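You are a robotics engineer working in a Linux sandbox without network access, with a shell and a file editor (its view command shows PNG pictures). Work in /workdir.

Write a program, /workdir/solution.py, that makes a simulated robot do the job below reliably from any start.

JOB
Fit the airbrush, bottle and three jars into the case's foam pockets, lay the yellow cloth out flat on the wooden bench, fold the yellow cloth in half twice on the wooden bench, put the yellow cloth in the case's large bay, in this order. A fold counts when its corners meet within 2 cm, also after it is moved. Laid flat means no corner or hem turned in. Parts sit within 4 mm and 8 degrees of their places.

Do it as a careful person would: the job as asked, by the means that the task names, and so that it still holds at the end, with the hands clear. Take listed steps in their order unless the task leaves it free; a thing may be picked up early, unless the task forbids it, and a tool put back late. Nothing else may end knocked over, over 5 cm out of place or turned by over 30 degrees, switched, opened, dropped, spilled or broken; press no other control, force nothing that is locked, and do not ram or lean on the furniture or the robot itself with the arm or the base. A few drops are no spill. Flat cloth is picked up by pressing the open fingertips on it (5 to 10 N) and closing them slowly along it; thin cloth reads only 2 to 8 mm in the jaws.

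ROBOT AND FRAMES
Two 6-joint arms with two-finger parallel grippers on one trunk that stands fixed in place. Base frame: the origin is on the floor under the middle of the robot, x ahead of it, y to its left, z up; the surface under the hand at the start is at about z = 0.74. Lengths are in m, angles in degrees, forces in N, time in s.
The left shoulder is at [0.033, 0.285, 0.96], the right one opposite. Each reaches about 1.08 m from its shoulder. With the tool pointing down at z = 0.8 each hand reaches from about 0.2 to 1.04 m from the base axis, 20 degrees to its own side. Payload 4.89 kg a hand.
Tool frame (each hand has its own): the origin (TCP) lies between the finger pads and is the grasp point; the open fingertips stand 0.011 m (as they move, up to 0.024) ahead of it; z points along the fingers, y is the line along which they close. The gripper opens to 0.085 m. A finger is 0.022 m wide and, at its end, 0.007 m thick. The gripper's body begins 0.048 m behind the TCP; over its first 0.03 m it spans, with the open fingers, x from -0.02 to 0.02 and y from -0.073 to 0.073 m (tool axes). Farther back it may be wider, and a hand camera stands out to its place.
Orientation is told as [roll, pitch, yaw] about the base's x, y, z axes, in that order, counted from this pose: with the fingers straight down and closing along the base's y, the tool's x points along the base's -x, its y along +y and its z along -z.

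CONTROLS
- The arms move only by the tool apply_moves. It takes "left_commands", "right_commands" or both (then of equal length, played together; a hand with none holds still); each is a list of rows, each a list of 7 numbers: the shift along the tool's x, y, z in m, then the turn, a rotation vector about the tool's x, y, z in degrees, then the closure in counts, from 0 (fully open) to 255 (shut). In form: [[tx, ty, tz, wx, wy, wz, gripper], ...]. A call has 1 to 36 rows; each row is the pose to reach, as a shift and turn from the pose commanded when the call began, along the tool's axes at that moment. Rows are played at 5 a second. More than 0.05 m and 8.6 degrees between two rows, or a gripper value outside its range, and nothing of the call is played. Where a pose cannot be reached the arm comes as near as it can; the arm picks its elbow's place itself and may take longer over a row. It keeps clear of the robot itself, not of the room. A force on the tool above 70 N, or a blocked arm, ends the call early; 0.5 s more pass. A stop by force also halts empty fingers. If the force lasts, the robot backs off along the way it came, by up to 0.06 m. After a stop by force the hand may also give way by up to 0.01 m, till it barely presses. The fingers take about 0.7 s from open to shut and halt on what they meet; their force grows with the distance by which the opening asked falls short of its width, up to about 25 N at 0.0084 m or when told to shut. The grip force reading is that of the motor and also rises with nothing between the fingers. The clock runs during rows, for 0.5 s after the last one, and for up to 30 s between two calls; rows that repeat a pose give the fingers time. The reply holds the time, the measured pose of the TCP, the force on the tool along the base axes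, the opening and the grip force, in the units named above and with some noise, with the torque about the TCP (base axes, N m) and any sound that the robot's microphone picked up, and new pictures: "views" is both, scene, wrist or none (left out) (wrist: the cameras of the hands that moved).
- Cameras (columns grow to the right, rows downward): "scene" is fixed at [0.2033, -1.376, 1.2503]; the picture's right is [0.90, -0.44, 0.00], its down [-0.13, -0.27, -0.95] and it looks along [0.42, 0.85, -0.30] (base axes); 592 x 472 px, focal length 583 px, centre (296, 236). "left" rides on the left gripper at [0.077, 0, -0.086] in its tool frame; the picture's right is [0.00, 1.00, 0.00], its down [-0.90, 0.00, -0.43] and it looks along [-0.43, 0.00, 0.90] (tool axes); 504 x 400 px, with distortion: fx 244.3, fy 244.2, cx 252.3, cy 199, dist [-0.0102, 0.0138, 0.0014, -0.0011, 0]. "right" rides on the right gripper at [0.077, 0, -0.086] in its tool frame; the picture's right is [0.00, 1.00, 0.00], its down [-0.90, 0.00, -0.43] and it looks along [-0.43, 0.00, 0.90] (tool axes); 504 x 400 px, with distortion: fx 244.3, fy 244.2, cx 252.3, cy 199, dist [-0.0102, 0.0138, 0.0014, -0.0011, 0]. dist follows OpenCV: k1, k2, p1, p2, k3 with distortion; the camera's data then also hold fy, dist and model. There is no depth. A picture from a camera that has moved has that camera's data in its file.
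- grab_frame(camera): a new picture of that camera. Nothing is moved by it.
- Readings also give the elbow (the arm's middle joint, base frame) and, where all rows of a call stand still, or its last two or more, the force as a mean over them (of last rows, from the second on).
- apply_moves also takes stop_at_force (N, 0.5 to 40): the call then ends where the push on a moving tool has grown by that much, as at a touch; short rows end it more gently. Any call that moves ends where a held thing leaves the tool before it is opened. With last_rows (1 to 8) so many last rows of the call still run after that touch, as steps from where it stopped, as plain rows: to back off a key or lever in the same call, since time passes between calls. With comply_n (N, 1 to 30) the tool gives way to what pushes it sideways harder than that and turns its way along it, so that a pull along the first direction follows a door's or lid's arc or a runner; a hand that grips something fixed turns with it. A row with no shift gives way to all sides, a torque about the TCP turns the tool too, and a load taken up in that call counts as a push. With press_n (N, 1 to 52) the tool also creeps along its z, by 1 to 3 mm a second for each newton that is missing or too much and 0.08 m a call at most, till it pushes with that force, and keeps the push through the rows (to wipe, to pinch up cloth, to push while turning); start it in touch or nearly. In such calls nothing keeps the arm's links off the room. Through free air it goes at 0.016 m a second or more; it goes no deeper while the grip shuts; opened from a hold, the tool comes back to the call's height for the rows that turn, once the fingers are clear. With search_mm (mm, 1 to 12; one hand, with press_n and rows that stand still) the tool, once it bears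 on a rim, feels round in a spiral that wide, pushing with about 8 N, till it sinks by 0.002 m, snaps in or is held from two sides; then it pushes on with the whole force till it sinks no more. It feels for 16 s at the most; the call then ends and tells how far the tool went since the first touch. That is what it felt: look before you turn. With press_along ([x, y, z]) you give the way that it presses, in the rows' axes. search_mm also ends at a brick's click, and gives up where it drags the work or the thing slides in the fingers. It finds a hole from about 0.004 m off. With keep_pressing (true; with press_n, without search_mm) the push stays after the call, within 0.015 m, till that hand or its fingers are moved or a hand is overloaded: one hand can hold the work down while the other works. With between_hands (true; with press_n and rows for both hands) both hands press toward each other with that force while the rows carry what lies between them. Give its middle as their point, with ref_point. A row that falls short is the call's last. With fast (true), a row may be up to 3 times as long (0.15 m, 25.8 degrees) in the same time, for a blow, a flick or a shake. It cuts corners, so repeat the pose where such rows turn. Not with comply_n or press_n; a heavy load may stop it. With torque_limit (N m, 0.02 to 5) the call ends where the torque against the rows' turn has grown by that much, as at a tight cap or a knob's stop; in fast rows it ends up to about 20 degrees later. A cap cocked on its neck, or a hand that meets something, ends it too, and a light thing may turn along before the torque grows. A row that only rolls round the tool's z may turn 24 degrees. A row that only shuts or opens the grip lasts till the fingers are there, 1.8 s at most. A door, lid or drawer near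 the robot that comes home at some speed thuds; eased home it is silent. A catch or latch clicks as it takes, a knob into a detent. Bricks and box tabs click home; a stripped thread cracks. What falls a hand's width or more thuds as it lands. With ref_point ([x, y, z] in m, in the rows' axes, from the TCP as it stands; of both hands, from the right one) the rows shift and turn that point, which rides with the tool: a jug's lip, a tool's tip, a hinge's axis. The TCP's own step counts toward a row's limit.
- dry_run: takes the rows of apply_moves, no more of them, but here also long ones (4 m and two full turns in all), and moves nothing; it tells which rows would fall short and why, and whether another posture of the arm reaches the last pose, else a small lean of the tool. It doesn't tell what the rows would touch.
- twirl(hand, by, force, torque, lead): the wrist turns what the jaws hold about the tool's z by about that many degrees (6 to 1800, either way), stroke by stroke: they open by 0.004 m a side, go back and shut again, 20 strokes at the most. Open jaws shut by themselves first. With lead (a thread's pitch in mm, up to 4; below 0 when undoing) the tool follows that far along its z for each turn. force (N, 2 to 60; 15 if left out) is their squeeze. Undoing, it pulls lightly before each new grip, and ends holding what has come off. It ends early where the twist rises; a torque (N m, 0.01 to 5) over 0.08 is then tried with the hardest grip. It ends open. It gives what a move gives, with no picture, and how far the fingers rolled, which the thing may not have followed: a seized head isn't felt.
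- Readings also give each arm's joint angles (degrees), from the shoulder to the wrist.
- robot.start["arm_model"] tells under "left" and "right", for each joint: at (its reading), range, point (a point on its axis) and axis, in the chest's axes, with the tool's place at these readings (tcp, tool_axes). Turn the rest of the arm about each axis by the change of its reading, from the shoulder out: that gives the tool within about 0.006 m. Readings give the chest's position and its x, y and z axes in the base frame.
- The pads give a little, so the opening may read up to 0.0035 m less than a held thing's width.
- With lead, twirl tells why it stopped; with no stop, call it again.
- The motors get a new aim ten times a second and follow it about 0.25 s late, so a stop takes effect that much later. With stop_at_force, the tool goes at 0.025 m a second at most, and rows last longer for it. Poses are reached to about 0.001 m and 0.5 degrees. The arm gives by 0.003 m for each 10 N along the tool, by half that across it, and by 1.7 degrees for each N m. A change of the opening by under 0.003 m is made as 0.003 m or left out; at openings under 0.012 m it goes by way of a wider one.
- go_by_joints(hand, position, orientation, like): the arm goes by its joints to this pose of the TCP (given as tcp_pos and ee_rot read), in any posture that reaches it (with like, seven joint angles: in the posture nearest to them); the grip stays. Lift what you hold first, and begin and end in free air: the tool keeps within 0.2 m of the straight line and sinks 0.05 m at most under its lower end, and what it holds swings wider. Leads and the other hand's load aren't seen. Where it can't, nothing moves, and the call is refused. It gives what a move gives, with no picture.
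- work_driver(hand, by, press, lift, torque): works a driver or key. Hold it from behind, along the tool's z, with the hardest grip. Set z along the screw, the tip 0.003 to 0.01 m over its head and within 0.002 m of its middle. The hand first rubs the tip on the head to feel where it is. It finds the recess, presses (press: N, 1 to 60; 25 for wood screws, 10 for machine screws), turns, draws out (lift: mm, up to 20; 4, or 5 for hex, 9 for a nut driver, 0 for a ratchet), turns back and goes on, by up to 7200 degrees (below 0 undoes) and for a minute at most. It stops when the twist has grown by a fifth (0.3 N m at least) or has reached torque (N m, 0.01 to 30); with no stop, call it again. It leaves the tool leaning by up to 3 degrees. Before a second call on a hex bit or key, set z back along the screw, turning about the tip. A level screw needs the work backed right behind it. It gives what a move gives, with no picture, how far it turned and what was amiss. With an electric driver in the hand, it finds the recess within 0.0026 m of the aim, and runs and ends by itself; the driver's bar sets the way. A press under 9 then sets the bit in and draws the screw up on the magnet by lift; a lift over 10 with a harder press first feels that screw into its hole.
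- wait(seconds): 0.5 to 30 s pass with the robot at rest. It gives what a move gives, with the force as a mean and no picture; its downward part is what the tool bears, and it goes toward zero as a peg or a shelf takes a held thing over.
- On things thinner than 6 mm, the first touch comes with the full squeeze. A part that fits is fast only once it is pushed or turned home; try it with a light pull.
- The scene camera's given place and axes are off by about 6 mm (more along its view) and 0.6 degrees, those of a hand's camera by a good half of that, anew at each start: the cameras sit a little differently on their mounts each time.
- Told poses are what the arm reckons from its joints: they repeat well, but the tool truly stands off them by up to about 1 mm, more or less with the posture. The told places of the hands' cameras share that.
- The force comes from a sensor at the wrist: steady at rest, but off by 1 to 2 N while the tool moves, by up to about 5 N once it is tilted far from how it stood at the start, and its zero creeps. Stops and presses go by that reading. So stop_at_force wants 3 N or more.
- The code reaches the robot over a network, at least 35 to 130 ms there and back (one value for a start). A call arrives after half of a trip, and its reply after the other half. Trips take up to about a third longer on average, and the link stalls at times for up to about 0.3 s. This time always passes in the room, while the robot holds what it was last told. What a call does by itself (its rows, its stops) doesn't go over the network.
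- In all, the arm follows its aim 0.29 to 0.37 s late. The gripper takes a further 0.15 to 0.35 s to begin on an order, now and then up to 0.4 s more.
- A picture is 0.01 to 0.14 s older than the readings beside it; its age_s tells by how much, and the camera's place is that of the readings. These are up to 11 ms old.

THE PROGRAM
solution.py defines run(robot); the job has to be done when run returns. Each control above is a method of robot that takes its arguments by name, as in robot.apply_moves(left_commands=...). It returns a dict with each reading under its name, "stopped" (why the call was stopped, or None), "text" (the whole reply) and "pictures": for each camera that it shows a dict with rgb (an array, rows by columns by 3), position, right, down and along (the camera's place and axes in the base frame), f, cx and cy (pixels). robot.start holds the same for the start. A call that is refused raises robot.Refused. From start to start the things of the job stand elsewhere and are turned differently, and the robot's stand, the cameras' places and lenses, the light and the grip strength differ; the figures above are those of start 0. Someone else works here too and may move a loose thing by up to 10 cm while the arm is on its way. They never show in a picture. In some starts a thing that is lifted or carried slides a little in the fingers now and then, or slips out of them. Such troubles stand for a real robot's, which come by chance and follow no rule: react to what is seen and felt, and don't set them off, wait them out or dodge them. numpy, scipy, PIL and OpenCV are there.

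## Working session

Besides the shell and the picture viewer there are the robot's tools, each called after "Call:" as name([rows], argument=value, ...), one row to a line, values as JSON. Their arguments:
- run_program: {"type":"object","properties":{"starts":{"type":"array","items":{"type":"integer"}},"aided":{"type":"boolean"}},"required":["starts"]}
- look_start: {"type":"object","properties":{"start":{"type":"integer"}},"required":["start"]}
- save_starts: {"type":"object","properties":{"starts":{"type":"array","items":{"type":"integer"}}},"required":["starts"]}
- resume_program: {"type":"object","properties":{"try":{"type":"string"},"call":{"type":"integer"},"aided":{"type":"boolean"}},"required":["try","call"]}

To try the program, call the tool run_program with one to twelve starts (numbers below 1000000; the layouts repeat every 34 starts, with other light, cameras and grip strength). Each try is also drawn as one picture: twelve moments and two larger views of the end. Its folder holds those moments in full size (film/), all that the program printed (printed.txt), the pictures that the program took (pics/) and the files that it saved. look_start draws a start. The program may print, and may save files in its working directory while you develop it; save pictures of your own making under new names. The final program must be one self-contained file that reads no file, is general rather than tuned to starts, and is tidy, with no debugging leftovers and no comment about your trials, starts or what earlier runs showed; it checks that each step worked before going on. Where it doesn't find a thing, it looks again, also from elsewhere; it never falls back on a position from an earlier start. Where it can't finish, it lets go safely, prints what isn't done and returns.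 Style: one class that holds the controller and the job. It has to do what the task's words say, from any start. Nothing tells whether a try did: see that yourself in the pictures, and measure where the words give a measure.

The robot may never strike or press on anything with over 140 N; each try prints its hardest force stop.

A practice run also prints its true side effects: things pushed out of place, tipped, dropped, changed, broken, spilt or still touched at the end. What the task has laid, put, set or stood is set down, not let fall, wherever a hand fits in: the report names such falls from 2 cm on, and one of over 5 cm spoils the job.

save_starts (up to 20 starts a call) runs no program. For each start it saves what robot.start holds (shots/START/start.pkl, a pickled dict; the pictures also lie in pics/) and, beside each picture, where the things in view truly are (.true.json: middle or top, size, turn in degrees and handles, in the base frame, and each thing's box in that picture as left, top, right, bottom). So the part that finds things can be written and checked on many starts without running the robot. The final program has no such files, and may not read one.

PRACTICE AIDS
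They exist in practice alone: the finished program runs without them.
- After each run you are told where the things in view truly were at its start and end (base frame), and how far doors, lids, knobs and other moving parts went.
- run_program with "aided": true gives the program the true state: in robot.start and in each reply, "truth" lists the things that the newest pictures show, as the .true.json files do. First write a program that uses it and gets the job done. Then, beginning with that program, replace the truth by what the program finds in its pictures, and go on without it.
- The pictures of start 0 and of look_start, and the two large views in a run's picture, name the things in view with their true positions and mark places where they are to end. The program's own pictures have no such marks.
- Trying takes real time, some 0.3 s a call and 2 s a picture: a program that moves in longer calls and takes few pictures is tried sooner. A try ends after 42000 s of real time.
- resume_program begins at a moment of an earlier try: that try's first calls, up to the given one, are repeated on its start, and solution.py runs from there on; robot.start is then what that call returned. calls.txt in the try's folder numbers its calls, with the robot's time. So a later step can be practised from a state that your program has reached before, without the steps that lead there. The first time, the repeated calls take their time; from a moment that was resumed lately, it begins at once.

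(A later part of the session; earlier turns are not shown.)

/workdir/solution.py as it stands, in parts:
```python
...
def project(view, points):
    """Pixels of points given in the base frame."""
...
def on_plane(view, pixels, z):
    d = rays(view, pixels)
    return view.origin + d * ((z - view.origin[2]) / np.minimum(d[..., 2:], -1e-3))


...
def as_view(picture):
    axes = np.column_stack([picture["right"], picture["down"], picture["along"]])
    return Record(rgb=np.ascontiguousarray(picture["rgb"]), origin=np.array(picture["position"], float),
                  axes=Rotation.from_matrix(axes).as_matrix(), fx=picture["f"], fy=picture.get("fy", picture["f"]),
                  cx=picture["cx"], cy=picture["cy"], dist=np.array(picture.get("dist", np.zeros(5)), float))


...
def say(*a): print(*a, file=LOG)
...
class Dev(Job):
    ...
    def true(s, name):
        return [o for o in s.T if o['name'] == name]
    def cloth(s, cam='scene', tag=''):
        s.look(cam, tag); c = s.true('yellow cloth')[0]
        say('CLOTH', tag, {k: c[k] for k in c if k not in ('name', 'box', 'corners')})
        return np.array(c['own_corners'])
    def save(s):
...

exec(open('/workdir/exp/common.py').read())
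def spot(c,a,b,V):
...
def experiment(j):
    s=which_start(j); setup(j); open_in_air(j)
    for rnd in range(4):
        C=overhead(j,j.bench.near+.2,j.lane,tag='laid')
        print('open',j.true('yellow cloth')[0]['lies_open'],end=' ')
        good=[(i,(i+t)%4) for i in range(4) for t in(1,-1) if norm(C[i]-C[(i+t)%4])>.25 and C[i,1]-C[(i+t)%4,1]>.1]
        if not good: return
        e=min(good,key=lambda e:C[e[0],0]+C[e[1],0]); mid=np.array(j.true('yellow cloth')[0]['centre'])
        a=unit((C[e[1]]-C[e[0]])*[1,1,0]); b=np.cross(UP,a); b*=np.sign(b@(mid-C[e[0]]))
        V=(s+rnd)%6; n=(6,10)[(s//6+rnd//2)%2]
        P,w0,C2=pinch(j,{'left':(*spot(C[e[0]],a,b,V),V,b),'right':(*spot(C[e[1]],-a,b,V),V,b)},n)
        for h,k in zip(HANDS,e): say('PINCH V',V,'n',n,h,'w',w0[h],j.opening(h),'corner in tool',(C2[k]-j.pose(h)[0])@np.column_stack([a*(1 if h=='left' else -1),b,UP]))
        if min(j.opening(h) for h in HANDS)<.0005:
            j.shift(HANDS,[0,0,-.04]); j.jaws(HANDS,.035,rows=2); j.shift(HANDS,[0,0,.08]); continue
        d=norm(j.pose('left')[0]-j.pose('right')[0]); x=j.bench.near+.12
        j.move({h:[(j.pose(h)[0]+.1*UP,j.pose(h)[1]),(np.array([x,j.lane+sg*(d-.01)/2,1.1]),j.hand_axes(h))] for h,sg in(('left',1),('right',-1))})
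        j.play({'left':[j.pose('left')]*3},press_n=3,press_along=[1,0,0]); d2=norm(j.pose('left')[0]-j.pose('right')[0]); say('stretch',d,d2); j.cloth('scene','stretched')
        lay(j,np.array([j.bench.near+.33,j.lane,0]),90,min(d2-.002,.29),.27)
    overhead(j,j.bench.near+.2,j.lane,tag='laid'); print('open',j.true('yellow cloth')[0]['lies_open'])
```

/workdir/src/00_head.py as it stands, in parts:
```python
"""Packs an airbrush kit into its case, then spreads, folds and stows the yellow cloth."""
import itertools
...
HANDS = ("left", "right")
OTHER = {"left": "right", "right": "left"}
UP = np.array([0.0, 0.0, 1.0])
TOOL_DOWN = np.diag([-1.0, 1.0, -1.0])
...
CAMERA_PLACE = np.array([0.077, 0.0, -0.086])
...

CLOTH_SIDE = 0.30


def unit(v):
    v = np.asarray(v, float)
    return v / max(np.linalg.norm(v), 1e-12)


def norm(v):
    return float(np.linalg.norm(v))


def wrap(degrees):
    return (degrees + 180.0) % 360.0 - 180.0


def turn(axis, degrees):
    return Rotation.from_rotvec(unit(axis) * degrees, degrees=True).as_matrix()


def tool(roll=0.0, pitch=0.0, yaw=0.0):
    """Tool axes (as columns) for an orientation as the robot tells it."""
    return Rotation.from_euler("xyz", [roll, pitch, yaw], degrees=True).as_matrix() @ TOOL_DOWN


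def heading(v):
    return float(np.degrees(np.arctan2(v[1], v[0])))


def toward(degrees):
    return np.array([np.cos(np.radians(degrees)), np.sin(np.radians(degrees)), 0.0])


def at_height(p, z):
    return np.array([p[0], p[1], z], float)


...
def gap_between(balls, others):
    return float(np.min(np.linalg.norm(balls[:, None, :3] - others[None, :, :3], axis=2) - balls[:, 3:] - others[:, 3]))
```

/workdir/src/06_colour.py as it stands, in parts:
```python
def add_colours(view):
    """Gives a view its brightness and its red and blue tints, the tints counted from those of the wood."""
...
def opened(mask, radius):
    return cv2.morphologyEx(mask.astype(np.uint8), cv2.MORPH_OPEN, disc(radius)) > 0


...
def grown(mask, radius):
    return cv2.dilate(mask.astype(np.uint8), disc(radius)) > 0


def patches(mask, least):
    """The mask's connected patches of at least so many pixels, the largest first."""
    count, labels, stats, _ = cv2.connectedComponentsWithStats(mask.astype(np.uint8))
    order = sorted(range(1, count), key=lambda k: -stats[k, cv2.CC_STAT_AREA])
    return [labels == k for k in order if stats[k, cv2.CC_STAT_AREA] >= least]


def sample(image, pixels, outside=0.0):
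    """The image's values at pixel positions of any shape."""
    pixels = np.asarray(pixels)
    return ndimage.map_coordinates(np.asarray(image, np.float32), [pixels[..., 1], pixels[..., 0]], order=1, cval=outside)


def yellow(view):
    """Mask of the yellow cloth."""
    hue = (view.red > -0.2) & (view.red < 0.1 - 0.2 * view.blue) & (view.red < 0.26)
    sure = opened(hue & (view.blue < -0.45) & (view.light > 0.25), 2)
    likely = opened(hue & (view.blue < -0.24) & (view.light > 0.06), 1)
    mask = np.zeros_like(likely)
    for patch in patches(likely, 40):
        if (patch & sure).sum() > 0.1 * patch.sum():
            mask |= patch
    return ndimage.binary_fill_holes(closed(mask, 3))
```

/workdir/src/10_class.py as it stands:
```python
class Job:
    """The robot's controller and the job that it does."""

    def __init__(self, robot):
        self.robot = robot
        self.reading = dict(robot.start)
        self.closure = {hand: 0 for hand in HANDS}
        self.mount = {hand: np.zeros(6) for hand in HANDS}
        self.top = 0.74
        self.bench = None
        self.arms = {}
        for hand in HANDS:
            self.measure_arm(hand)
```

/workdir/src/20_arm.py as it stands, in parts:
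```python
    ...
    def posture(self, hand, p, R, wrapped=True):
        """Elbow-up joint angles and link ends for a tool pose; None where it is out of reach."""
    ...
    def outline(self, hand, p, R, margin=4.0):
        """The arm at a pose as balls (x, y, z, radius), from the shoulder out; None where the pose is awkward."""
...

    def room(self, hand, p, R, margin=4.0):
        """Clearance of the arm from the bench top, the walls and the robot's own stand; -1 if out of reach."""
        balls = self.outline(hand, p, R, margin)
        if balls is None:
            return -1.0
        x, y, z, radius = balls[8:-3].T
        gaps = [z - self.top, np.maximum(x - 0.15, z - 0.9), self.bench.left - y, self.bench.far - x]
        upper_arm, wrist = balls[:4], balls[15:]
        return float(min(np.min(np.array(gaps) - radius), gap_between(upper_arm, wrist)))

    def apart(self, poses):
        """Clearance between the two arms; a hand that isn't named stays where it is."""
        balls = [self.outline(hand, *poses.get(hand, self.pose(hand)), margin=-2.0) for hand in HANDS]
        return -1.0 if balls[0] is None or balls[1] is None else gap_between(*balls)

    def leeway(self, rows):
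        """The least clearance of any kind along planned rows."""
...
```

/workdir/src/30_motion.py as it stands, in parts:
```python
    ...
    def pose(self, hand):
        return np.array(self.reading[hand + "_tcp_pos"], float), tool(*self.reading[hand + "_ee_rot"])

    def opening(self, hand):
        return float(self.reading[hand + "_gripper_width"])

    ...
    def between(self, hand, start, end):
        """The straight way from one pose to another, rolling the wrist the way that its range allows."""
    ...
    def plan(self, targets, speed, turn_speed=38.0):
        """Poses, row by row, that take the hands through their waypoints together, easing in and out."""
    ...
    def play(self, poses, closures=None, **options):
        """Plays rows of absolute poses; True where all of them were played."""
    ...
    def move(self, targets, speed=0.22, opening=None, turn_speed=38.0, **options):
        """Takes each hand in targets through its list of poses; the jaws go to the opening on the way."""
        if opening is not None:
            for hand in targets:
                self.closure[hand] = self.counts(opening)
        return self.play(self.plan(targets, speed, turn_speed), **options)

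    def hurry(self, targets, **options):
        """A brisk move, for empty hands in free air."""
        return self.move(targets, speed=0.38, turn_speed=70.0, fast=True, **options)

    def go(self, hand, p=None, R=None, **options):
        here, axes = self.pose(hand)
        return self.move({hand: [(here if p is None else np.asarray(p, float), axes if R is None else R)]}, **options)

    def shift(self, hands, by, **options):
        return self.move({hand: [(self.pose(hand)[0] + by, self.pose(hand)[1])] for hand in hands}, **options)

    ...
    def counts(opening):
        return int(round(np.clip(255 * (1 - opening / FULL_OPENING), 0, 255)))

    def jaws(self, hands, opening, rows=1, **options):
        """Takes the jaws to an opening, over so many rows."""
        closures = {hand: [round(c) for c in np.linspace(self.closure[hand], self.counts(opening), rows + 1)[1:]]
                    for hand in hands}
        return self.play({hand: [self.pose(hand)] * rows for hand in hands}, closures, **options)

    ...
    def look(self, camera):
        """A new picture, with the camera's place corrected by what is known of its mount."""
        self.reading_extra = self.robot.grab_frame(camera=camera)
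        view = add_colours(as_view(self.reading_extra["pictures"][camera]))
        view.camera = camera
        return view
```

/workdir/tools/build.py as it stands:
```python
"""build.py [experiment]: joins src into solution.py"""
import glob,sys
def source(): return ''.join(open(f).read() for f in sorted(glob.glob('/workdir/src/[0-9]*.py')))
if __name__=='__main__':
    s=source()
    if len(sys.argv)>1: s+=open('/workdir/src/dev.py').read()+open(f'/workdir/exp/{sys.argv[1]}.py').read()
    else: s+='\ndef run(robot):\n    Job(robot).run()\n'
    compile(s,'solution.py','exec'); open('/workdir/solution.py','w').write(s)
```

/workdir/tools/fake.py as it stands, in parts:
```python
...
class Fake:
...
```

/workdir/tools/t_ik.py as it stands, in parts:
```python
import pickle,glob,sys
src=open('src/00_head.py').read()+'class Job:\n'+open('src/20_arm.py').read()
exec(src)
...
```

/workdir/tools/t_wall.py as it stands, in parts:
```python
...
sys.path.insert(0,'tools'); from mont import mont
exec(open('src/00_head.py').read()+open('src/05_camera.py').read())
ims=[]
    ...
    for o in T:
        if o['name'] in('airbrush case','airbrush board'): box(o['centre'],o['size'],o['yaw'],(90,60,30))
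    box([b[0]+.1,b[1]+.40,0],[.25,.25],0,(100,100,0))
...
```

View /workdir/v/a.png

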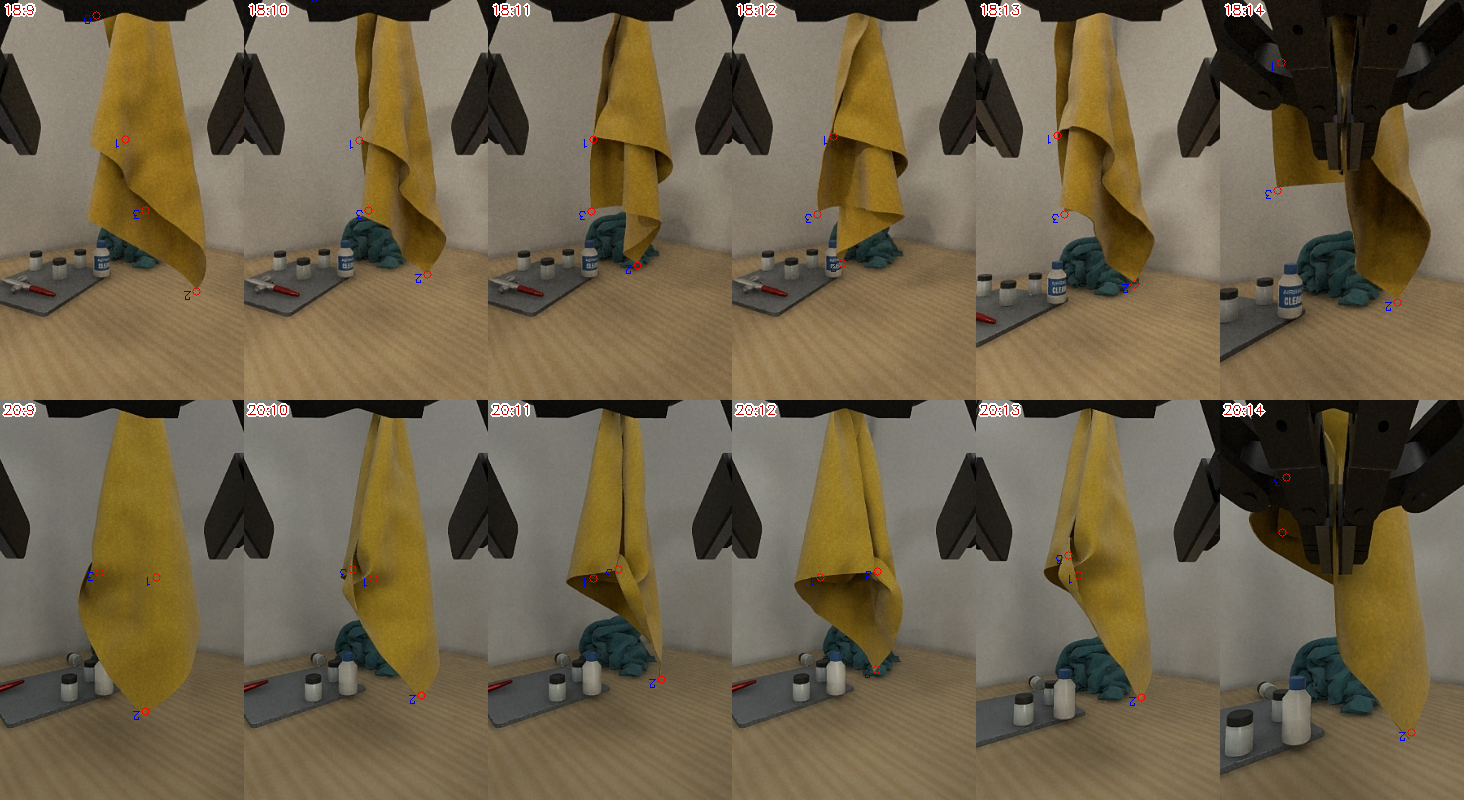

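```bash
cd /workdir
python3 - <<'E'
s=open('src/20_arm.py').read()
old=s[s.index("    def room(self"):s.index("    def apart(self")]
new='''    def room(self, hand, p, R, margin=4.0):
        """Clearance of the arm from the bench, what stands on it, the walls and the robot; -1 if out of reach."""
        balls = self.outline(hand, p, R, margin)
        if balls is None:
            return -1.0
        x, y, z, radius = balls[8:-3].T
        gaps = [z - self.top, np.maximum(x - 0.15, z - 0.9), self.bench.left - y, self.bench.far - x]
        gaps += [np.hypot(np.maximum(outside(box, balls[8:-3]), 0), np.maximum(z - box.top, 0)) for box in self.boxes.values()]
        upper_arm, wrist = balls[:4], balls[15:]
        return float(min(np.min(np.array(gaps) - radius), gap_between(upper_arm, wrist)))

'''
s=s.replace(old,new); open('src/20_arm.py','w').write(s)
s=open('src/00_head.py').read()
s+='''def box_at(middle, yaw, size, top):
    return Record(middle=at_height(middle, 0), yaw=yaw, half=np.array(size[:2]) / 2, top=top)


def outside(box, points):
    """Level distance of points from an upright box, below zero inside it."""
    local = np.abs((np.asarray(points)[..., :2] - box.middle[:2]) @ turn(UP, box.yaw)[:2, :2]) - box.half
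    return np.linalg.norm(np.maximum(local, 0), axis=-1) + np.minimum(local.max(axis=-1), 0)


'''
open('src/00_head.py','w').write(s)
s=open('src/10_class.py').read()
s=s.replace("        self.arms = {}\n","        self.boxes = {}\n        self.arms = {}\n"); open('src/10_class.py','w').write(s)
s=open('src/30_motion.py').read()
s=s.replace('''    def go(self, hand,''','''    def travel(self, goals, brisk=False, **options):
        """Takes the hands to their goals by the first of a few ways that keeps clear of everything."""
        raised = lambda pose, z: (at_height(pose[0], max(pose[0][2], self.top + z)), pose[1])
        ways = [[{hand: [goal] for hand, goal in goals.items()}]]
        for z in (0.18, 0.3):
            ways.append([{hand: [raised(self.pose(hand), z), raised(goal, z), goal] for hand, goal in goals.items()}])
        ways.append([{hand: [raised(self.pose(hand), 0.18), self.park(hand), raised(goal, 0.18), goal]
                      for hand, goal in goals.items()}])
        best = None
        for way in ways:
            least = self.leeway(self.plan(way[0], 0.22))
            if best is None or least > best[0] + 0.003:
                best = (least, way[0])
            if least > 0.012:
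                break
        return self.hurry(best[1], **options) if brisk else self.move(best[1], **options)

    def park(self, hand):
        side = 1 if hand == "left" else -1
        return np.array([0.45, 0.38 * side, self.top + 0.28]), tool(yaw=-45 * side)

    def go(self, hand,''')
open('src/30_motion.py','w').write(s)
E
cat > src/60_space.py <<'E'
    # ------------------------------------------------------------------ room on the bench

    def free(self, points, lowest=0.0, edge=True):
        """Level distance of points from the bench's ends and from all that stands higher than so much on it."""
        x, y = points[..., 0], points[..., 1]
        gaps = [self.bench.far - x, self.bench.left - y, y - self.bench.right] + [x - self.bench.near] * edge
        return np.min(gaps + [outside(box, points) for box in self.boxes.values() if box.top > self.top + lowest], axis=0)

    def bench_grid(self, step):
        x, y = np.mgrid[max(self.bench.near, 0.3):1.0:step, -0.45:0.55:step]
        return np.column_stack([x.ravel(), y.ravel(), np.full(x.size, self.top)])

    def within_reach(self, hand, points, nearest=0.33, farthest=0.88):
        span = np.linalg.norm((points - self.arms[hand].base)[..., :2], axis=-1)
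        return (span > nearest) & (span < farthest)

E
cat > src/70_air.py <<'E'
    # ------------------------------------------------------------------ the cloth in the air

    def side_poses(self, hand, point, pitches):
        """Headings and axes in which a hand may come at a hanging point, the easiest first."""
        ahead = heading(point - self.arms[hand].base)
        inward = -np.sign(self.arms[hand].base[1])
        for swing, pitch in itertools.product((0, 15, -15, 30, -30, 45, 60), pitches):
            course = ahead + inward * swing
            yield toward(course), tool(0, pitch, course)

    def station(self, holder):
        """A place high over free bench to hang the cloth, and a pose from which the other hand sees it there."""
        hand = OTHER[holder]
        grid = self.bench_grid(0.02)
        grid = grid[self.within_reach(holder, grid, 0.36, 0.70) & self.within_reach(hand, grid, 0.55, 0.9)]
        merit = np.minimum(self.free(grid, 0.02), 0.14) - 0.15 * np.abs(grid[:, 1])
        for spot in grid[np.argsort(-merit)]:
            place = spot + HANG_HEIGHT * UP
            if self.room(holder, place, tool(), margin=3.0) < 0:
                continue
            for course, R in self.side_poses(hand, place, (-62, -52)):
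                p = spot + 0.22 * UP - 0.29 * course - R @ CAMERA_PLACE
                if self.room(hand, p, R) > 0.025:
                    return place, (p, R)
        raise Trouble("there is no room to hang the cloth up")

    def hanging_length(self, holder):
        """How far the cloth hangs below the holder, roughly."""
        p, view = self.pose(holder)[0], self.look("scene")
        across = unit(np.cross(UP, p - view.origin))
        drops = np.arange(0.03, 0.47, 0.005)
        sheet = p - drops[:, None, None] * UP + np.arange(-0.13, 0.13, 0.003)[:, None] * across
        seen = (sample(yellow(view), project(view, sheet)) > 0.5).any(axis=1)
        return float(drops[seen].max()) if seen.sum() > 8 else 0.0

    def hanging_shape(self, holder, length):
        """Spins the hanging cloth before the other hand's camera; gives its lower end as points in the holder's axes."""
        step = 0.003
        grid = np.mgrid[-0.135:0.135:step, -0.135:0.135:step, length - 0.11:length + 0.05:step].reshape(3, -1).T
        way = -np.sign(self.posture(holder, *self.pose(holder)).joints[5] * self.arms[holder].sign[5]) or 1.0
        for k in range(4):
            if k:
                self.go(holder, R=self.pose(holder)[1] @ turn(UP, 45 * way), turn_speed=42)
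            p, R = self.pose(holder)
            view = self.look(OTHER[holder])
            possible = grown(yellow(view), 1) | own_fingers(view)
            grid = grid[sample(possible, project(view, p + grid @ R.T)) > 0.5]
        return grid

    @staticmethod
    def hold_on(shape, rise):
        """Where to take the hanging shape (holder's axes, z downward), so far above its lowest tip.

        Gives the grasp point and the level direction from which to come."""
        length = np.sort(shape[:, 2])[-3]
        tip = shape[shape[:, 2] > length - 0.006].mean(axis=0)
        end = shape[(shape[:, 2] > length - rise - 0.012) & (np.linalg.norm(shape - tip, axis=1) < 0.03 + 1.6 * rise)]
        band = end[end[:, 2] < length - rise + 0.012]
        best = None
        for course in range(0, 360, 10):
            frame = np.column_stack([toward(course), toward(course + 90), UP])
            back, side, _ = (band @ frame).T
            depth = max((tip @ frame)[0] - 0.002, back.max() - 0.03) if rise < 0.03 else back.max() - 0.014
            point = frame @ [depth, np.median(side[back > depth - 0.02]), length - rise]
            behind, beside, down = ((shape - point) @ frame).T
            level = down > -0.014 - 0.36 * np.maximum(behind, -0.02)
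            touched = level & (behind > -0.024) & (np.abs(beside) > 0.03) & (np.abs(beside) < 0.06)
            palm = (behind > 0.04) & (down > -0.03 - 0.36 * behind) & (np.abs(beside) < 0.07)
            cost = 0.5 * (touched.sum() + palm.sum()) + 10000 * side.std()
            if best is None or cost < best[0]:
                best = (cost, point, toward(course))
        return best[1:]

    def take_in_air(self, holder, point, outward):
        """The free hand takes the hanging cloth at a point given in the holder's axes."""
        hand = OTHER[holder]
        p, R = self.pose(holder)
        best = None
        for order, (course, axes) in enumerate(self.side_poses(hand, p, (-70, -60))):
            spun = tool(yaw=heading(course) + 180 - heading(TOOL_DOWN @ outward))
            for height in (0.14, 0.12, 0.17):
                place = at_height(p, self.top + height + point[2])
                target = place + spun @ point
                before = target - 0.085 * course
                gap = min(self.room(holder, place, spun, margin=2.0), self.room(hand, target, axes), self.room(hand, before, axes))
                score = min(gap, 0.025) - 1e-4 * order
                if best is None or score > best[0]:
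                    best = (score, place, spun, target, before, axes)
        _, place, spun, target, before, axes = best
        self.closure[hand] = self.counts(0.08)
        self.move({holder: [(place, spun)], hand: [(before - 0.02 * axes[:, 2], axes)]}, turn_speed=42)
        self.move({hand: [(before, axes), (target, axes)]}, speed=0.12)
        self.jaws([hand], 0.0, rows=2)
        return self.opening(hand) > HOLDS_CLOTH

    def level_hands(self, low, goals):
        """Swings the hand that holds the lower end up round the other one, till both are at their goals."""
        high = OTHER[low]
        start = {hand: self.pose(hand) for hand in HANDS}
        first, last = start[low][0] - start[high][0], goals[low][0] - goals[high][0]
        ways = {hand: self.between(hand, start[hand], goals[hand])[0] for hand in HANDS}
        targets = {hand: [] for hand in HANDS}
        for t in (0.25, 0.5, 0.75, 1.0):
            p, R = ways[high](t)
            line = unit(unit(first) * np.cos(t * np.pi / 2) + unit(last) * np.sin(t * np.pi / 2))
            targets[high].append((p, R))
            targets[low].append((p + line * (norm(first) + t * (norm(last) - norm(first)) - 0.02 * np.sin(t * np.pi)),
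                                 ways[low](t)[1]))
        return self.move(targets, speed=0.2, turn_speed=42)

    def abreast(self, middle, span, course=90.0):
        """Both hands pointing down, the left one at the course from the right one, their cameras outward."""
        return {hand: (middle + side * span / 2 * toward(course), tool(yaw=course - 90 - 90 * side))
                for hand, side in zip(HANDS, (1, -1))}

    def span(self):
        return norm(self.pose("left")[0] - self.pose("right")[0])

    def stretch(self, rows=12):
        """Draws the cloth taut between the hands, gently."""
        p, R = self.pose("left")
        away = R.T @ unit(p - self.pose("right")[0])
        self.play({"left": [(p, R)] * rows}, press_n=3, press_along=[float(v) for v in away])
        return self.span()

E
cat > src/75_lay.py <<'E'
    # ------------------------------------------------------------------ pinching and laying

    def pinch(self, grips, opening=0.06, press=8):
        """Pinches the lying cloth; grips gives each hand's place and axes."""
        for hand in grips:
            self.closure[hand] = self.counts(opening)
        goals = {hand: self.park(hand) for hand in HANDS}
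        goals.update({hand: (at_height(p, self.top + 0.08), R) for hand, (p, R) in grips.items()})
        self.travel(goals, brisk=True)
        self.move({hand: [(at_height(p, self.top + 0.03), R)] for hand, (p, R) in grips.items()}, speed=0.07)
        closures = {hand: [self.closure[hand]] * 4 + [round(c) for c in np.linspace(self.closure[hand], 255, 9)[1:]]
                    for hand in grips}
        self.play({hand: [self.pose(hand)] * 12 for hand in grips}, closures, press_n=press)
        return all(self.opening(hand) > HOLDS_CLOTH for hand in grips)

    def pinch_axes(self, places):
        """Axes for hands that close along given directions at given places; None where they don't fit."""
        best = None
        for flips in itertools.product((-90, 90), repeat=len(places)):
            grips = {hand: (at_height(p, self.top + 0.024), tool(yaw=heading(closing) + flip))
                     for (hand, (p, closing)), flip in zip(places.items(), flips)}
            gap = min(self.apart({**{hand: self.park(hand) for hand in HANDS}, **grips}),
                      *(self.room(hand, *grips[hand], margin=1.5) for hand in grips))
            if gap > 0.004:
                roll = sum(max(abs(self.posture(hand, *grips[hand]).joints[5]) - 110, 0) for hand in grips)
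                score = min(self.apart(grips), 0.1) * (len(grips) - 1) - 0.001 * roll
                if best is None or score > best[0]:
                    best = (score, grips)
        return best and best[1]

    def in_frame(self, poses, middle, out):
        """Poses as seen from a point and a level direction."""
        frame = turn(UP, out)
        return {hand: (frame.T @ (p - middle) * [1, 1, 0], frame.T @ R) for hand, (p, R) in poses.items()}

    def drag_way(self, hold, end, out, depth, slide=0.07, height=0.03, tilt=0.0):
        """Waypoints that lay the hanging cloth down, trailing behind hands that move in the direction out."""
        frame = turn(UP, out)
        steps = [(-depth - slide, depth + 0.04, 0), (-depth - slide + 0.03, depth + 0.005, 0),
                 (-0.04, height + 0.025, tilt), (-0.01, height + 0.005, tilt), (0.0, height, tilt)]
        return {hand: [(at_height(end + frame @ (p + [x, 0, 0]), self.top + z), frame @ turn([0, 1, 0], lean) @ R)
                       for x, z, lean in steps] for hand, (p, R) in hold.items()}

    def plan_lay(self, hold, outline, depth, final, wish=None, **way):
        """Finds where to lay what the hands hold. The outline is in the hold's frame, whose x is the way they drag."""
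        grid = self.bench_grid(0.015)
        found = []
        for out in range(-180, 180, 15):
            frame = turn(UP, out)
            if len(hold) == 2 and unit(frame @ (hold["left"][0] - hold["right"][0]))[1] < -0.01:
                continue
            ends = grid
            for hand, (p, _) in hold.items():
                ends = ends[self.within_reach(hand, ends + frame @ p)
                            & self.within_reach(hand, ends + frame @ (p - [depth + 0.07, 0, 0]), 0.3, 0.84)]
            if len(ends):
                lying = ends[:, None] + outline @ frame.T
                gap = np.minimum(self.free(lying, 0.0 if final else 0.02).min(axis=1),
                                 self.free(lying - 0.07 * toward(out), 0.02, edge=False).min(axis=1) + 0.02)
                merit = np.minimum(gap, 0.045) + 0.1 * np.minimum(self.free(lying).min(axis=1), 0.08)
                merit -= 0.01 * abs(np.sin(np.radians(out))) + 0.03 * np.linalg.norm(lying.mean(axis=1)[:, :2] - [0.62, 0], axis=1)
                merit += wish(out) if wish else 0
                found += [(merit[k], gap[k], ends[k], out) for k in np.argsort(-merit)[:25]]
        for _, gap, end, out in sorted(found, key=lambda entry: -entry[0])[:150]:
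            points = self.drag_way(hold, end, out, depth, **way)
            if self.leeway(points) > 0.008:
                return Record(points=points, end=end, out=out, gap=gap)
        return None

    def carry_to(self, goals):
        """Carries the cloth between both hands to their goals, turning the pair as one."""
        start = {hand: self.pose(hand) for hand in HANDS}
        middles = [(poses["left"][0] + poses["right"][0]) / 2 for poses in (start, goals)]
        lines = [poses["left"][0] - poses["right"][0] for poses in (start, goals)]
        swing = wrap(heading(lines[1]) - heading(lines[0]))
        targets = {hand: [] for hand in HANDS}
        for t in np.linspace(0, 1, 2 + int(abs(swing) / 15))[1:]:
            line = toward(heading(lines[0]) + t * swing) * (norm(lines[0]) + t * (norm(lines[1]) - norm(lines[0])))
            for hand, side in zip(HANDS, (0.5, -0.5)):
                targets[hand].append((middles[0] + t * (middles[1] - middles[0]) + side * line,
                                      self.between(hand, start[hand], goals[hand])[0](t)[1]))
        return self.move(targets, speed=0.18)

    def drag(self, points):
        return (self.move({hand: way[1:-2] for hand, way in points.items()}, speed=0.14)
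                and self.move({hand: way[-2:] for hand, way in points.items()}, speed=0.06))

E
python3 - <<'E'
s=open('src/00_head.py').read()
s=s.replace("CLOTH_SIDE = 0.30\n",'''CLOTH_SIDE = 0.30
HANG_HEIGHT = 0.52
HOLDS_CLOTH = 0.0007


class Trouble(Exception):
    """A step that can't be done."""
''')
open('src/00_head.py','w').write(s)
s=open('src/06_colour.py').read()
s=s.replace("def yellow(view):",'''def own_fingers(view):
    """Mask of the dark gripper in its own camera's picture."""
    dark = (view.light < 0.55) & (view.blue > -0.1)
    dark[:222] = False
    return grown(opened(dark, 2), 3)


def yellow(view):''')
open('src/06_colour.py','w').write(s)
E
cat > exp/common.py <<'E'
def which_start(j):
    import os
    return int(os.getcwd().split('start')[-1].split('_')[0])
def setup(j):
    T=json.load(open(f'/workdir/shots/{which_start(j)%34}/pics/000_scene.true.json'))['things']
    get=lambda n:[o for o in T if o['name']==n]
    b=get('wooden bench')[0]['top']
    j.bench=Record(near=b[0]-.395,far=b[0]+.395,left=b[1]+.595,right=b[1]-.595)
    for n,top in(('airbrush case',.80),('airbrush board',.748)):
        o=get(n)[0]; j.boxes[n]=box_at(o['centre'],o['yaw'],o['size'],top)
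    j.boxes['shirt']=box_at([b[0]+.1,b[1]+.387],0,[.26,.26],.85)
    for k,o in enumerate(get('mixing jar')+get('cleaner bottle')): j.boxes[k]=box_at(o['centre'],0,[.06,.06],.74+2*(o['centre'][2]-.74))
import json
def overhead(j,p,z=1.14,tag=''):
    h='left' if p[1]>-.02 else 'right'
    best=None
    for yaw in (0,heading(p-j.arms[h].base),90,-90,180):
        R=tool(0,0,yaw); q=at_height(p,z)-.085*toward(yaw)-R@CAMERA_PLACE
        if j.room(h,q,R)>.01: break
    j.travel({h:(q,R),OTHER[h]:j.park(OTHER[h])},brisk=True,opening=.085); return j.cloth(h,tag)
def cloth_mid(j): return np.array(j.true('yellow cloth')[0]['centre'])
def near(j,C,h):
    d=np.linalg.norm(C-j.pose(h)[0],axis=1); return int(d.argmin()),round(float(d.min()),3)
def let_go(j,hands,w=.05,by=None):
    j.jaws(hands,w,rows=2); j.move({h:[(j.pose(h)[0]+(by if by is not None else 0),j.pose(h)[1]),(j.pose(h)[0]+(by if by is not None else 0)+.08*UP,j.pose(h)[1])] for h in hands},speed=.15)
def bite(j):
    mid=cloth_mid(j); overhead(j,mid,tag='heap'); v=add_colours(as_view(j.log[-1]['pic']))
    m=patches(yellow(v),100)[0]; P=on_plane(v,np.argwhere(opened(m,6))[:,::-1],j.top+.02); c=P.mean(0)
    d=np.linalg.norm(P-c,axis=1)+.5*np.minimum(j.free(P),.06); far=P[d.argmax()]; u=unit(far-c); p=far-.025*u
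    A='right' if p[1]<.2 else 'left'
    g=j.pinch_axes({A:(p,np.cross(UP,u))}); ok=j.pinch(g,.06,6); say('bite',ok,j.opening(A)); j.shift([A],.2*UP)
    return A
def open_in_air(j,rise):
    A=bite(j); side={'left':1,'right':-1}
    for rnd in range(5):
        B=OTHER[A]; place,view=j.station(A)
        j.closure[B]=0; j.move({A:[j.pose(A),(place,j.pose(A)[1])],B:[(j.pose(B)[0]+[0,.05*side[B],0],j.pose(B)[1]),view]})
        L=j.hanging_length(A)
        if L<.1: say('lost'); A=bite(j); continue
        j.go(A,at_height(place,min(place[2],j.top+.15+L)))
        S=j.hanging_shape(A,L); L2=S[:,2].max(); C=np.array(j.true('yellow cloth')[0]['own_corners'])
        p,R=j.pose(A); say('AIR',rnd,'len',L,round(L2,3),'true low',(C[C[:,2].argmin()]-p)@R,'held',near(j,C,A),j.opening(A))
        done=L2>.365 and rnd>0
        hold=j.hold_on(S,rise if done else .022); ok=j.take_in_air(A,*hold); C=j.cloth(B,'took'); say('AIR hold',hold,ok,j.opening(B),near(j,C,B),(C[near(j,C,B)[0]]-j.pose(B)[0])@j.pose(B)[1])
        if not ok: j.jaws([B],.08); j.go(B,j.pose(B)[0]-.08*j.pose(B)[1][:,2]); continue
        d=j.span(); sp=max(d-.025,.17)
        j.level_hands(B,j.abreast(at_height(place,j.top+.34)+[0,0,0],sp))
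        if done: return
        j.jaws([A],.085,rows=2); A=B
def tri_lay(j):
    d=j.stretch(); C=j.cloth('scene','diag'); say('AIR span',d,[near(j,C,h) for h in HANDS])
    u,v=np.mgrid[0:1.01:.2,-1:1.01:.2]; out=np.c_[(.02-.26*u).ravel(),(v*(.22-.17*u)).ravel(),0*u.ravel()]
    plans=[]
    for o in (0,180):
        hold=j.in_frame(j.abreast(np.zeros(3),d-.002),np.zeros(3),o); pl=j.plan_lay(hold,out,.23,False)
        if pl: plans.append(pl)
    pl=max(plans,key=lambda p:p.gap); say('tri plan',pl.end,pl.out,pl.gap)
    j.carry_to({h:w[0] for h,w in pl.points.items()}); j.drag(pl.points); let_go(j,HANDS)
    return pl.end-.08*toward(pl.out)
E
cat > exp/c4.py <<'E'
exec(open('/workdir/exp/common.py').read())
def square(depth,half): 
    u,v=np.mgrid[0:1.01:.125,-1:1.01:.25]; return np.c_[(.02-(depth+.02)*u).ravel(),(v*half).ravel(),0*u.ravel()]
def sides(C): return np.array([norm(C[i]-C[(i+1)%4]) for i in range(4)]+[norm(C[0]-C[2]),norm(C[1]-C[3])])
def relay(j,C,height):
    mid=cloth_mid(j); v=add_colours(as_view(j.log[-1]['pic'])); m=yellow(v)
    ring=lambda c:sample(m,project(v,c+.025*np.array([toward(a) for a in range(0,360,10)]))).mean()
    cover=[ring(c) for c in C]; say('cover',np.array(cover),'sides',sides(C))
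    opts=[]
    for i in range(4):
        for t in(1,-1):
            e=(i,(i+t)%4); a=unit((C[e[1]]-C[e[0]])*[1,1,0]); b=np.cross(UP,a); b*=np.sign(b@(mid-C[e[0]]))
            if a[1]>.35: continue
            opts.append((norm(C[e[0]]-C[e[1]])-.1*(abs(cover[e[0]]-.25)+abs(cover[e[1]]-.25))-.005*a[1],e,a,b))
    for _,e,a,b in sorted(opts,key=lambda o:-o[0]):
        def inward(c,default):
            A=np.array([toward(x) for x in range(0,360,10)]); w=sample(m,project(v,c+.04*A)); return unit(w@A) if .05<w.mean()<.45 else default
        dl,dr=inward(C[e[0]],unit(a+b)),inward(C[e[1]],unit(b-a))
        g=j.pinch_axes({'left':(C[e[0]]+.018*dl,dl),'right':(C[e[1]]+.018*dr,dr)})
        if not g: continue
        hold=j.in_frame(g,(g['left'][0]+g['right'][0])/2,heading(-b))
        if j.plan_lay(hold,square(.29,.15),.27,True): break
    else: raise RuntimeError('no pair')
    ok=j.pinch(g,.055); w0=[j.opening(h) for h in HANDS]; j.shift(HANDS,.06*UP,speed=.1); C2=j.cloth('left','pinched')
    say('PINCH',e,w0,[j.opening(h) for h in HANDS],'heights',C2[:,2]-.74,[near(j,C2,h) for h in HANDS])
    if min(j.opening(h) for h in HANDS)<HOLDS_CLOTH:
        j.shift(HANDS,-.04*UP); let_go(j,HANDS); return mid
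    pl=j.plan_lay(hold,square(.29,.15),.27,True,height=height); say('lay plan',pl.end,pl.out,pl.gap)
    j.move({h:[(j.pose(h)[0]+.12*UP+.08*b,j.pose(h)[1]),(j.pose(h)[0]+.24*UP+.1*b,j.pose(h)[1])] for h in HANDS},speed=.18)
    d0=j.span(); d=j.stretch(15); C2=j.cloth('scene','stretched'); say('STRETCH',d0,d,[j.opening(h) for h in HANDS],C2[:,2]-.74)
    hold={h:(unit(p)*min(d-.002,.29)/2,R) for h,(p,R) in hold.items()}
    pts=j.drag_way(hold,pl.end,pl.out,.27,height=height)
    j.carry_to({h:w[0] for h,w in pts.items()}); j.drag(pts); let_go(j,HANDS,.06)
    return pl.end-.13*toward(pl.out)
def fold(j,places,middle,out,depth,tilt,press,opening):
    g=j.pinch_axes(places); H=list(g)
    ok=j.pinch(g,opening,press); w0=[j.opening(h) for h in H]
    hold=j.in_frame(g,middle,out); pts=j.drag_way(hold,middle+.07*toward(out),out,depth,slide=.03,height=.036 if tilt else .03,tilt=tilt)
    j.move({h:[(j.pose(h)[0]+.1*UP,j.pose(h)[1]),pts[h][0]] for h in H},speed=.12); C=j.cloth('scene','fold hang'); say('FOLD',w0,[j.opening(h) for h in H],C[:,2]-.74)
    j.drag(pts); let_go(j,H,.025 if tilt else .05,by=(.035*toward(out)+.01*UP) if tilt else None)
def experiment(j):
    s=which_start(j); k=s//34; setup(j); open_in_air(j,(.022,.05)[k%2]); mid=tri_lay(j)
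    for rnd in range(5):
        C=overhead(j,mid,tag='laid'); o=j.true('yellow cloth')[0]['lies_open']; print('open',o,end=' '); mid=cloth_mid(j)
        if sides(C)[:4].min()>.275 and o>.85: break
        if rnd==4: return
        mid=relay(j,C,(.03,.045)[(k//2+rnd)%2])
    say('FLAT',sides(C),o); tilt=(0,40)[s%2]
    M=(C+np.roll(C,-1,0))/2; i=int(M[:,1].argmax()); l,r=M[i],M[(i+2)%4]; a=unit((l-r)*[1,1,0]); b=np.cross(UP,a); b*=np.sign(b[0])*(1 if mid[0]<.65 else -1)
    fold(j,{'left':(l-.022*a,b),'right':(r+.022*a,b)},(l+r)/2,heading(b),.135,tilt,8,.055)
    C=overhead(j,mid,tag='fold1'); say('FOLD1',sides(C)); print('fold1',np.sort(sides(C))[:2],end=' '); mid=cloth_mid(j)
    h='left' if mid[1]>0 else 'right'; c=mid+a*((C.mean(0)-mid)@a)-b*(0,.035)[k%2]
    fold(j,{h:(c,a)},c,heading(a*(1 if j.free(c+.2*a)>j.free(c-.2*a) else -1)),.135,tilt,10,.06)
    C=overhead(j,mid,tag='fold2'); say('FOLD2',sides(C)); print('fold2',sides(C).max(),end=' '); mid=cloth_mid(j)
    g=j.pinch_axes({h:(mid,a)}); j.pinch(g,.07,10); w=j.opening(h); j.shift([h],.15*UP,speed=.1); C=j.cloth('scene','carry'); say('CARRY',w,j.opening(h),C[:,2]-.74,sides(C))
    j.shift([h],-.135*UP,speed=.1); let_go(j,[h],.07); C=overhead(j,mid,tag='set'); say('SET',sides(C))
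E
python3 tools/build.py c4 && cat > tools/dry.py <<'E'
import sys,os,runpy
sys.path.insert(0,'/workdir/tools'); from fake import Fake
for s in sys.argv[1:]:
    d=f'/tmp/f_start{s}'; os.makedirs(d,exist_ok=True); os.chdir(d)
    g=runpy.run_path('/workdir/solution.py'); J=g['Job']; np=g['np']
    J.hanging_length=lambda s,h:.38
    J.hanging_shape=lambda s,h,L:np.array([[x,y,z] for x in np.arange(-.06,.06,.003) for y in(0,.003) for z in np.arange(.3,.39,.003) if abs(x)<.39-z])
    g['run'](Fake(int(s)%34)); t=open('dev.txt').read()
    import re; lee=[float(x) for x in re.findall(r'lee (\S+)',t)]
    print('\n',s,len(lee),[(k,l) for k,l in enumerate(lee) if l<.005],[l for l in t.split('\n') if 'plan' in l][:2], t[-600:] if 'Traceback' in t else '')
E
time python3 tools/dry.py 5 16 18 10 12 1 14 8 21
```

```text
open 0.2 open 0.2 open 0.2 open 0.2 open 0.2 
 5 73 [] ['tri plan [0.885 0.12  0.74 ] -15 0.013889338017813928', 'lay plan [0.795 0.165 0.74 ] -15 0.006548322943201346'] 
open 0.21 open 0.21 open 0.21 open 0.21 open 0.21 
 16 73 [] ['tri plan [0.72  0.165 0.74 ] 30 0.03715390309173472', 'lay plan [0.795 0.12  0.74 ] 0 0.015407100652333042'] 
open 0.24 ERR RuntimeError('no pair')

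 18 25 [(7, -1.0)] ['tri plan [0.625 0.15  0.74 ] -60 0.044474411167423455'] 6, 0.763], 'top_z': 0.818, 'own_corners': [[0.663, 0.143, 0.741], [0.71, 0.026, 0.76], [0.729, 0.264, 0.764], [0.687, 0.293, 0.741]], 'lies_open': 0.24}
cover [0.999 0.399 0.563 0.553] sides [0.128 0.239 0.056 0.152 0.14  0.269]
Traceback (most recent call last):
  File "/workdir/solution.py", line 680, in run
    experiment(j)
    ~~~~~~~~~~^^^
  File "/workdir/solution.py", line 733, in experiment
    mid=relay(j,C,(.03,.045)[(k//2+rnd)%2])
  File "/workdir/solution.py", line 709, in relay
    else: raise RuntimeError('no pair')
          ^^^^^^^^^^^^^^^^^^^^^^^^^^^^^
RuntimeError: no pair


open 0.17 open 0.17 open 0.17 open 0.17 open 0.17 
 10 73 [] ['tri plan [0.675 0.045 0.74 ] -60 0.019565445823614868', 'lay plan [0.78  0.135 0.74 ] 0 0.025000000000000105'] 
open 0.21 open 0.21 open 0.21 open 0.21 open 0.21 
 12 73 [] ['tri plan [ 0.87  -0.045  0.74 ] 0 0.05184997900973916', 'lay plan [ 0.795 -0.015  0.74 ] 0 0.05200000000000002'] 
open 0.2 open 0.2 open 0.2 open 0.2 open 0.2 
 1 73 [(29, -1.0), (30, -1.0), (31, -1.0), (41, -1.0), (42, -1.0), (43, -1.0), (53, -1.0), (54, -1.0), (55, -1.0), (65, -1.0), (66, -1.0), (67, -1.0)] ['tri plan [0.545 0.09  0.74 ] -60 0.014474411167423429', 'lay plan [0.38 0.18 0.74] -180 -0.013135252467008113'] 
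open 0.19 ERR RuntimeError('no pair')

 14 25 [] ['tri plan [ 0.845 -0.03   0.74 ] -15 0.04391749911146918'] 0.763], 'top_z': 0.809, 'own_corners': [[0.528, -0.049, 0.743], [0.602, -0.099, 0.751], [0.53, 0.028, 0.775], [0.496, 0.053, 0.741]], 'lies_open': 0.19}
cover [1.    0.361 1.    0.451] sides [0.09  0.148 0.054 0.107 0.083 0.186]
Traceback (most recent call last):
  File "/workdir/solution.py", line 680, in run
    experiment(j)
    ~~~~~~~~~~^^^
  File "/workdir/solution.py", line 733, in experiment
    mid=relay(j,C,(.03,.045)[(k//2+rnd)%2])
  File "/workdir/solution.py", line 709, in relay
    else: raise RuntimeError('no pair')
          ^^^^^^^^^^^^^^^^^^^^^^^^^^^^^
RuntimeError: no pair


open 0.17 ERR RuntimeError('no pair')

 8 25 [(24, -1.0)] ['tri plan [ 0.9  -0.    0.74] 0 0.044074005413130876'] 3, 0.765], 'top_z': 0.805, 'own_corners': [[0.434, 0.112, 0.741], [0.518, 0.043, 0.753], [0.49, 0.21, 0.772], [0.464, 0.224, 0.741]], 'lies_open': 0.17}
cover [0.436 0.552 0.639 0.402] sides [0.109 0.17  0.043 0.116 0.117 0.189]
Traceback (most recent call last):
  File "/workdir/solution.py", line 680, in run
    experiment(j)
    ~~~~~~~~~~^^^
  File "/workdir/solution.py", line 733, in experiment
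    mid=relay(j,C,(.03,.045)[(k//2+rnd)%2])
  File "/workdir/solution.py", line 709, in relay
    else: raise RuntimeError('no pair')
          ^^^^^^^^^^^^^^^^^^^^^^^^^^^^^
RuntimeError: no pair


open 0.23 ERR RuntimeError('no pair')

 21 25 [] ['tri plan [0.885 0.135 0.74 ] -15 0.05895236781061937'] 6, 0.766], 'top_z': 0.83, 'own_corners': [[0.47, 0.229, 0.741], [0.544, 0.125, 0.749], [0.548, 0.322, 0.745], [0.457, 0.362, 0.741]], 'lies_open': 0.23}
cover [1.    0.194 0.357 0.413] sides [0.128 0.197 0.099 0.134 0.121 0.253]
Traceback (most recent call last):
  File "/workdir/solution.py", line 680, in run
    experiment(j)
    ~~~~~~~~~~^^^
  File "/workdir/solution.py", line 733, in experiment
    mid=relay(j,C,(.03,.045)[(k//2+rnd)%2])
  File "/workdir/solution.py", line 709, in relay
    else: raise RuntimeError('no pair')
          ^^^^^^^^^^^^^^^^^^^^^^^^^^^^^
RuntimeError: no pair


real	0m44.427s
user	0m43.604s
sys	0m0.825s
```

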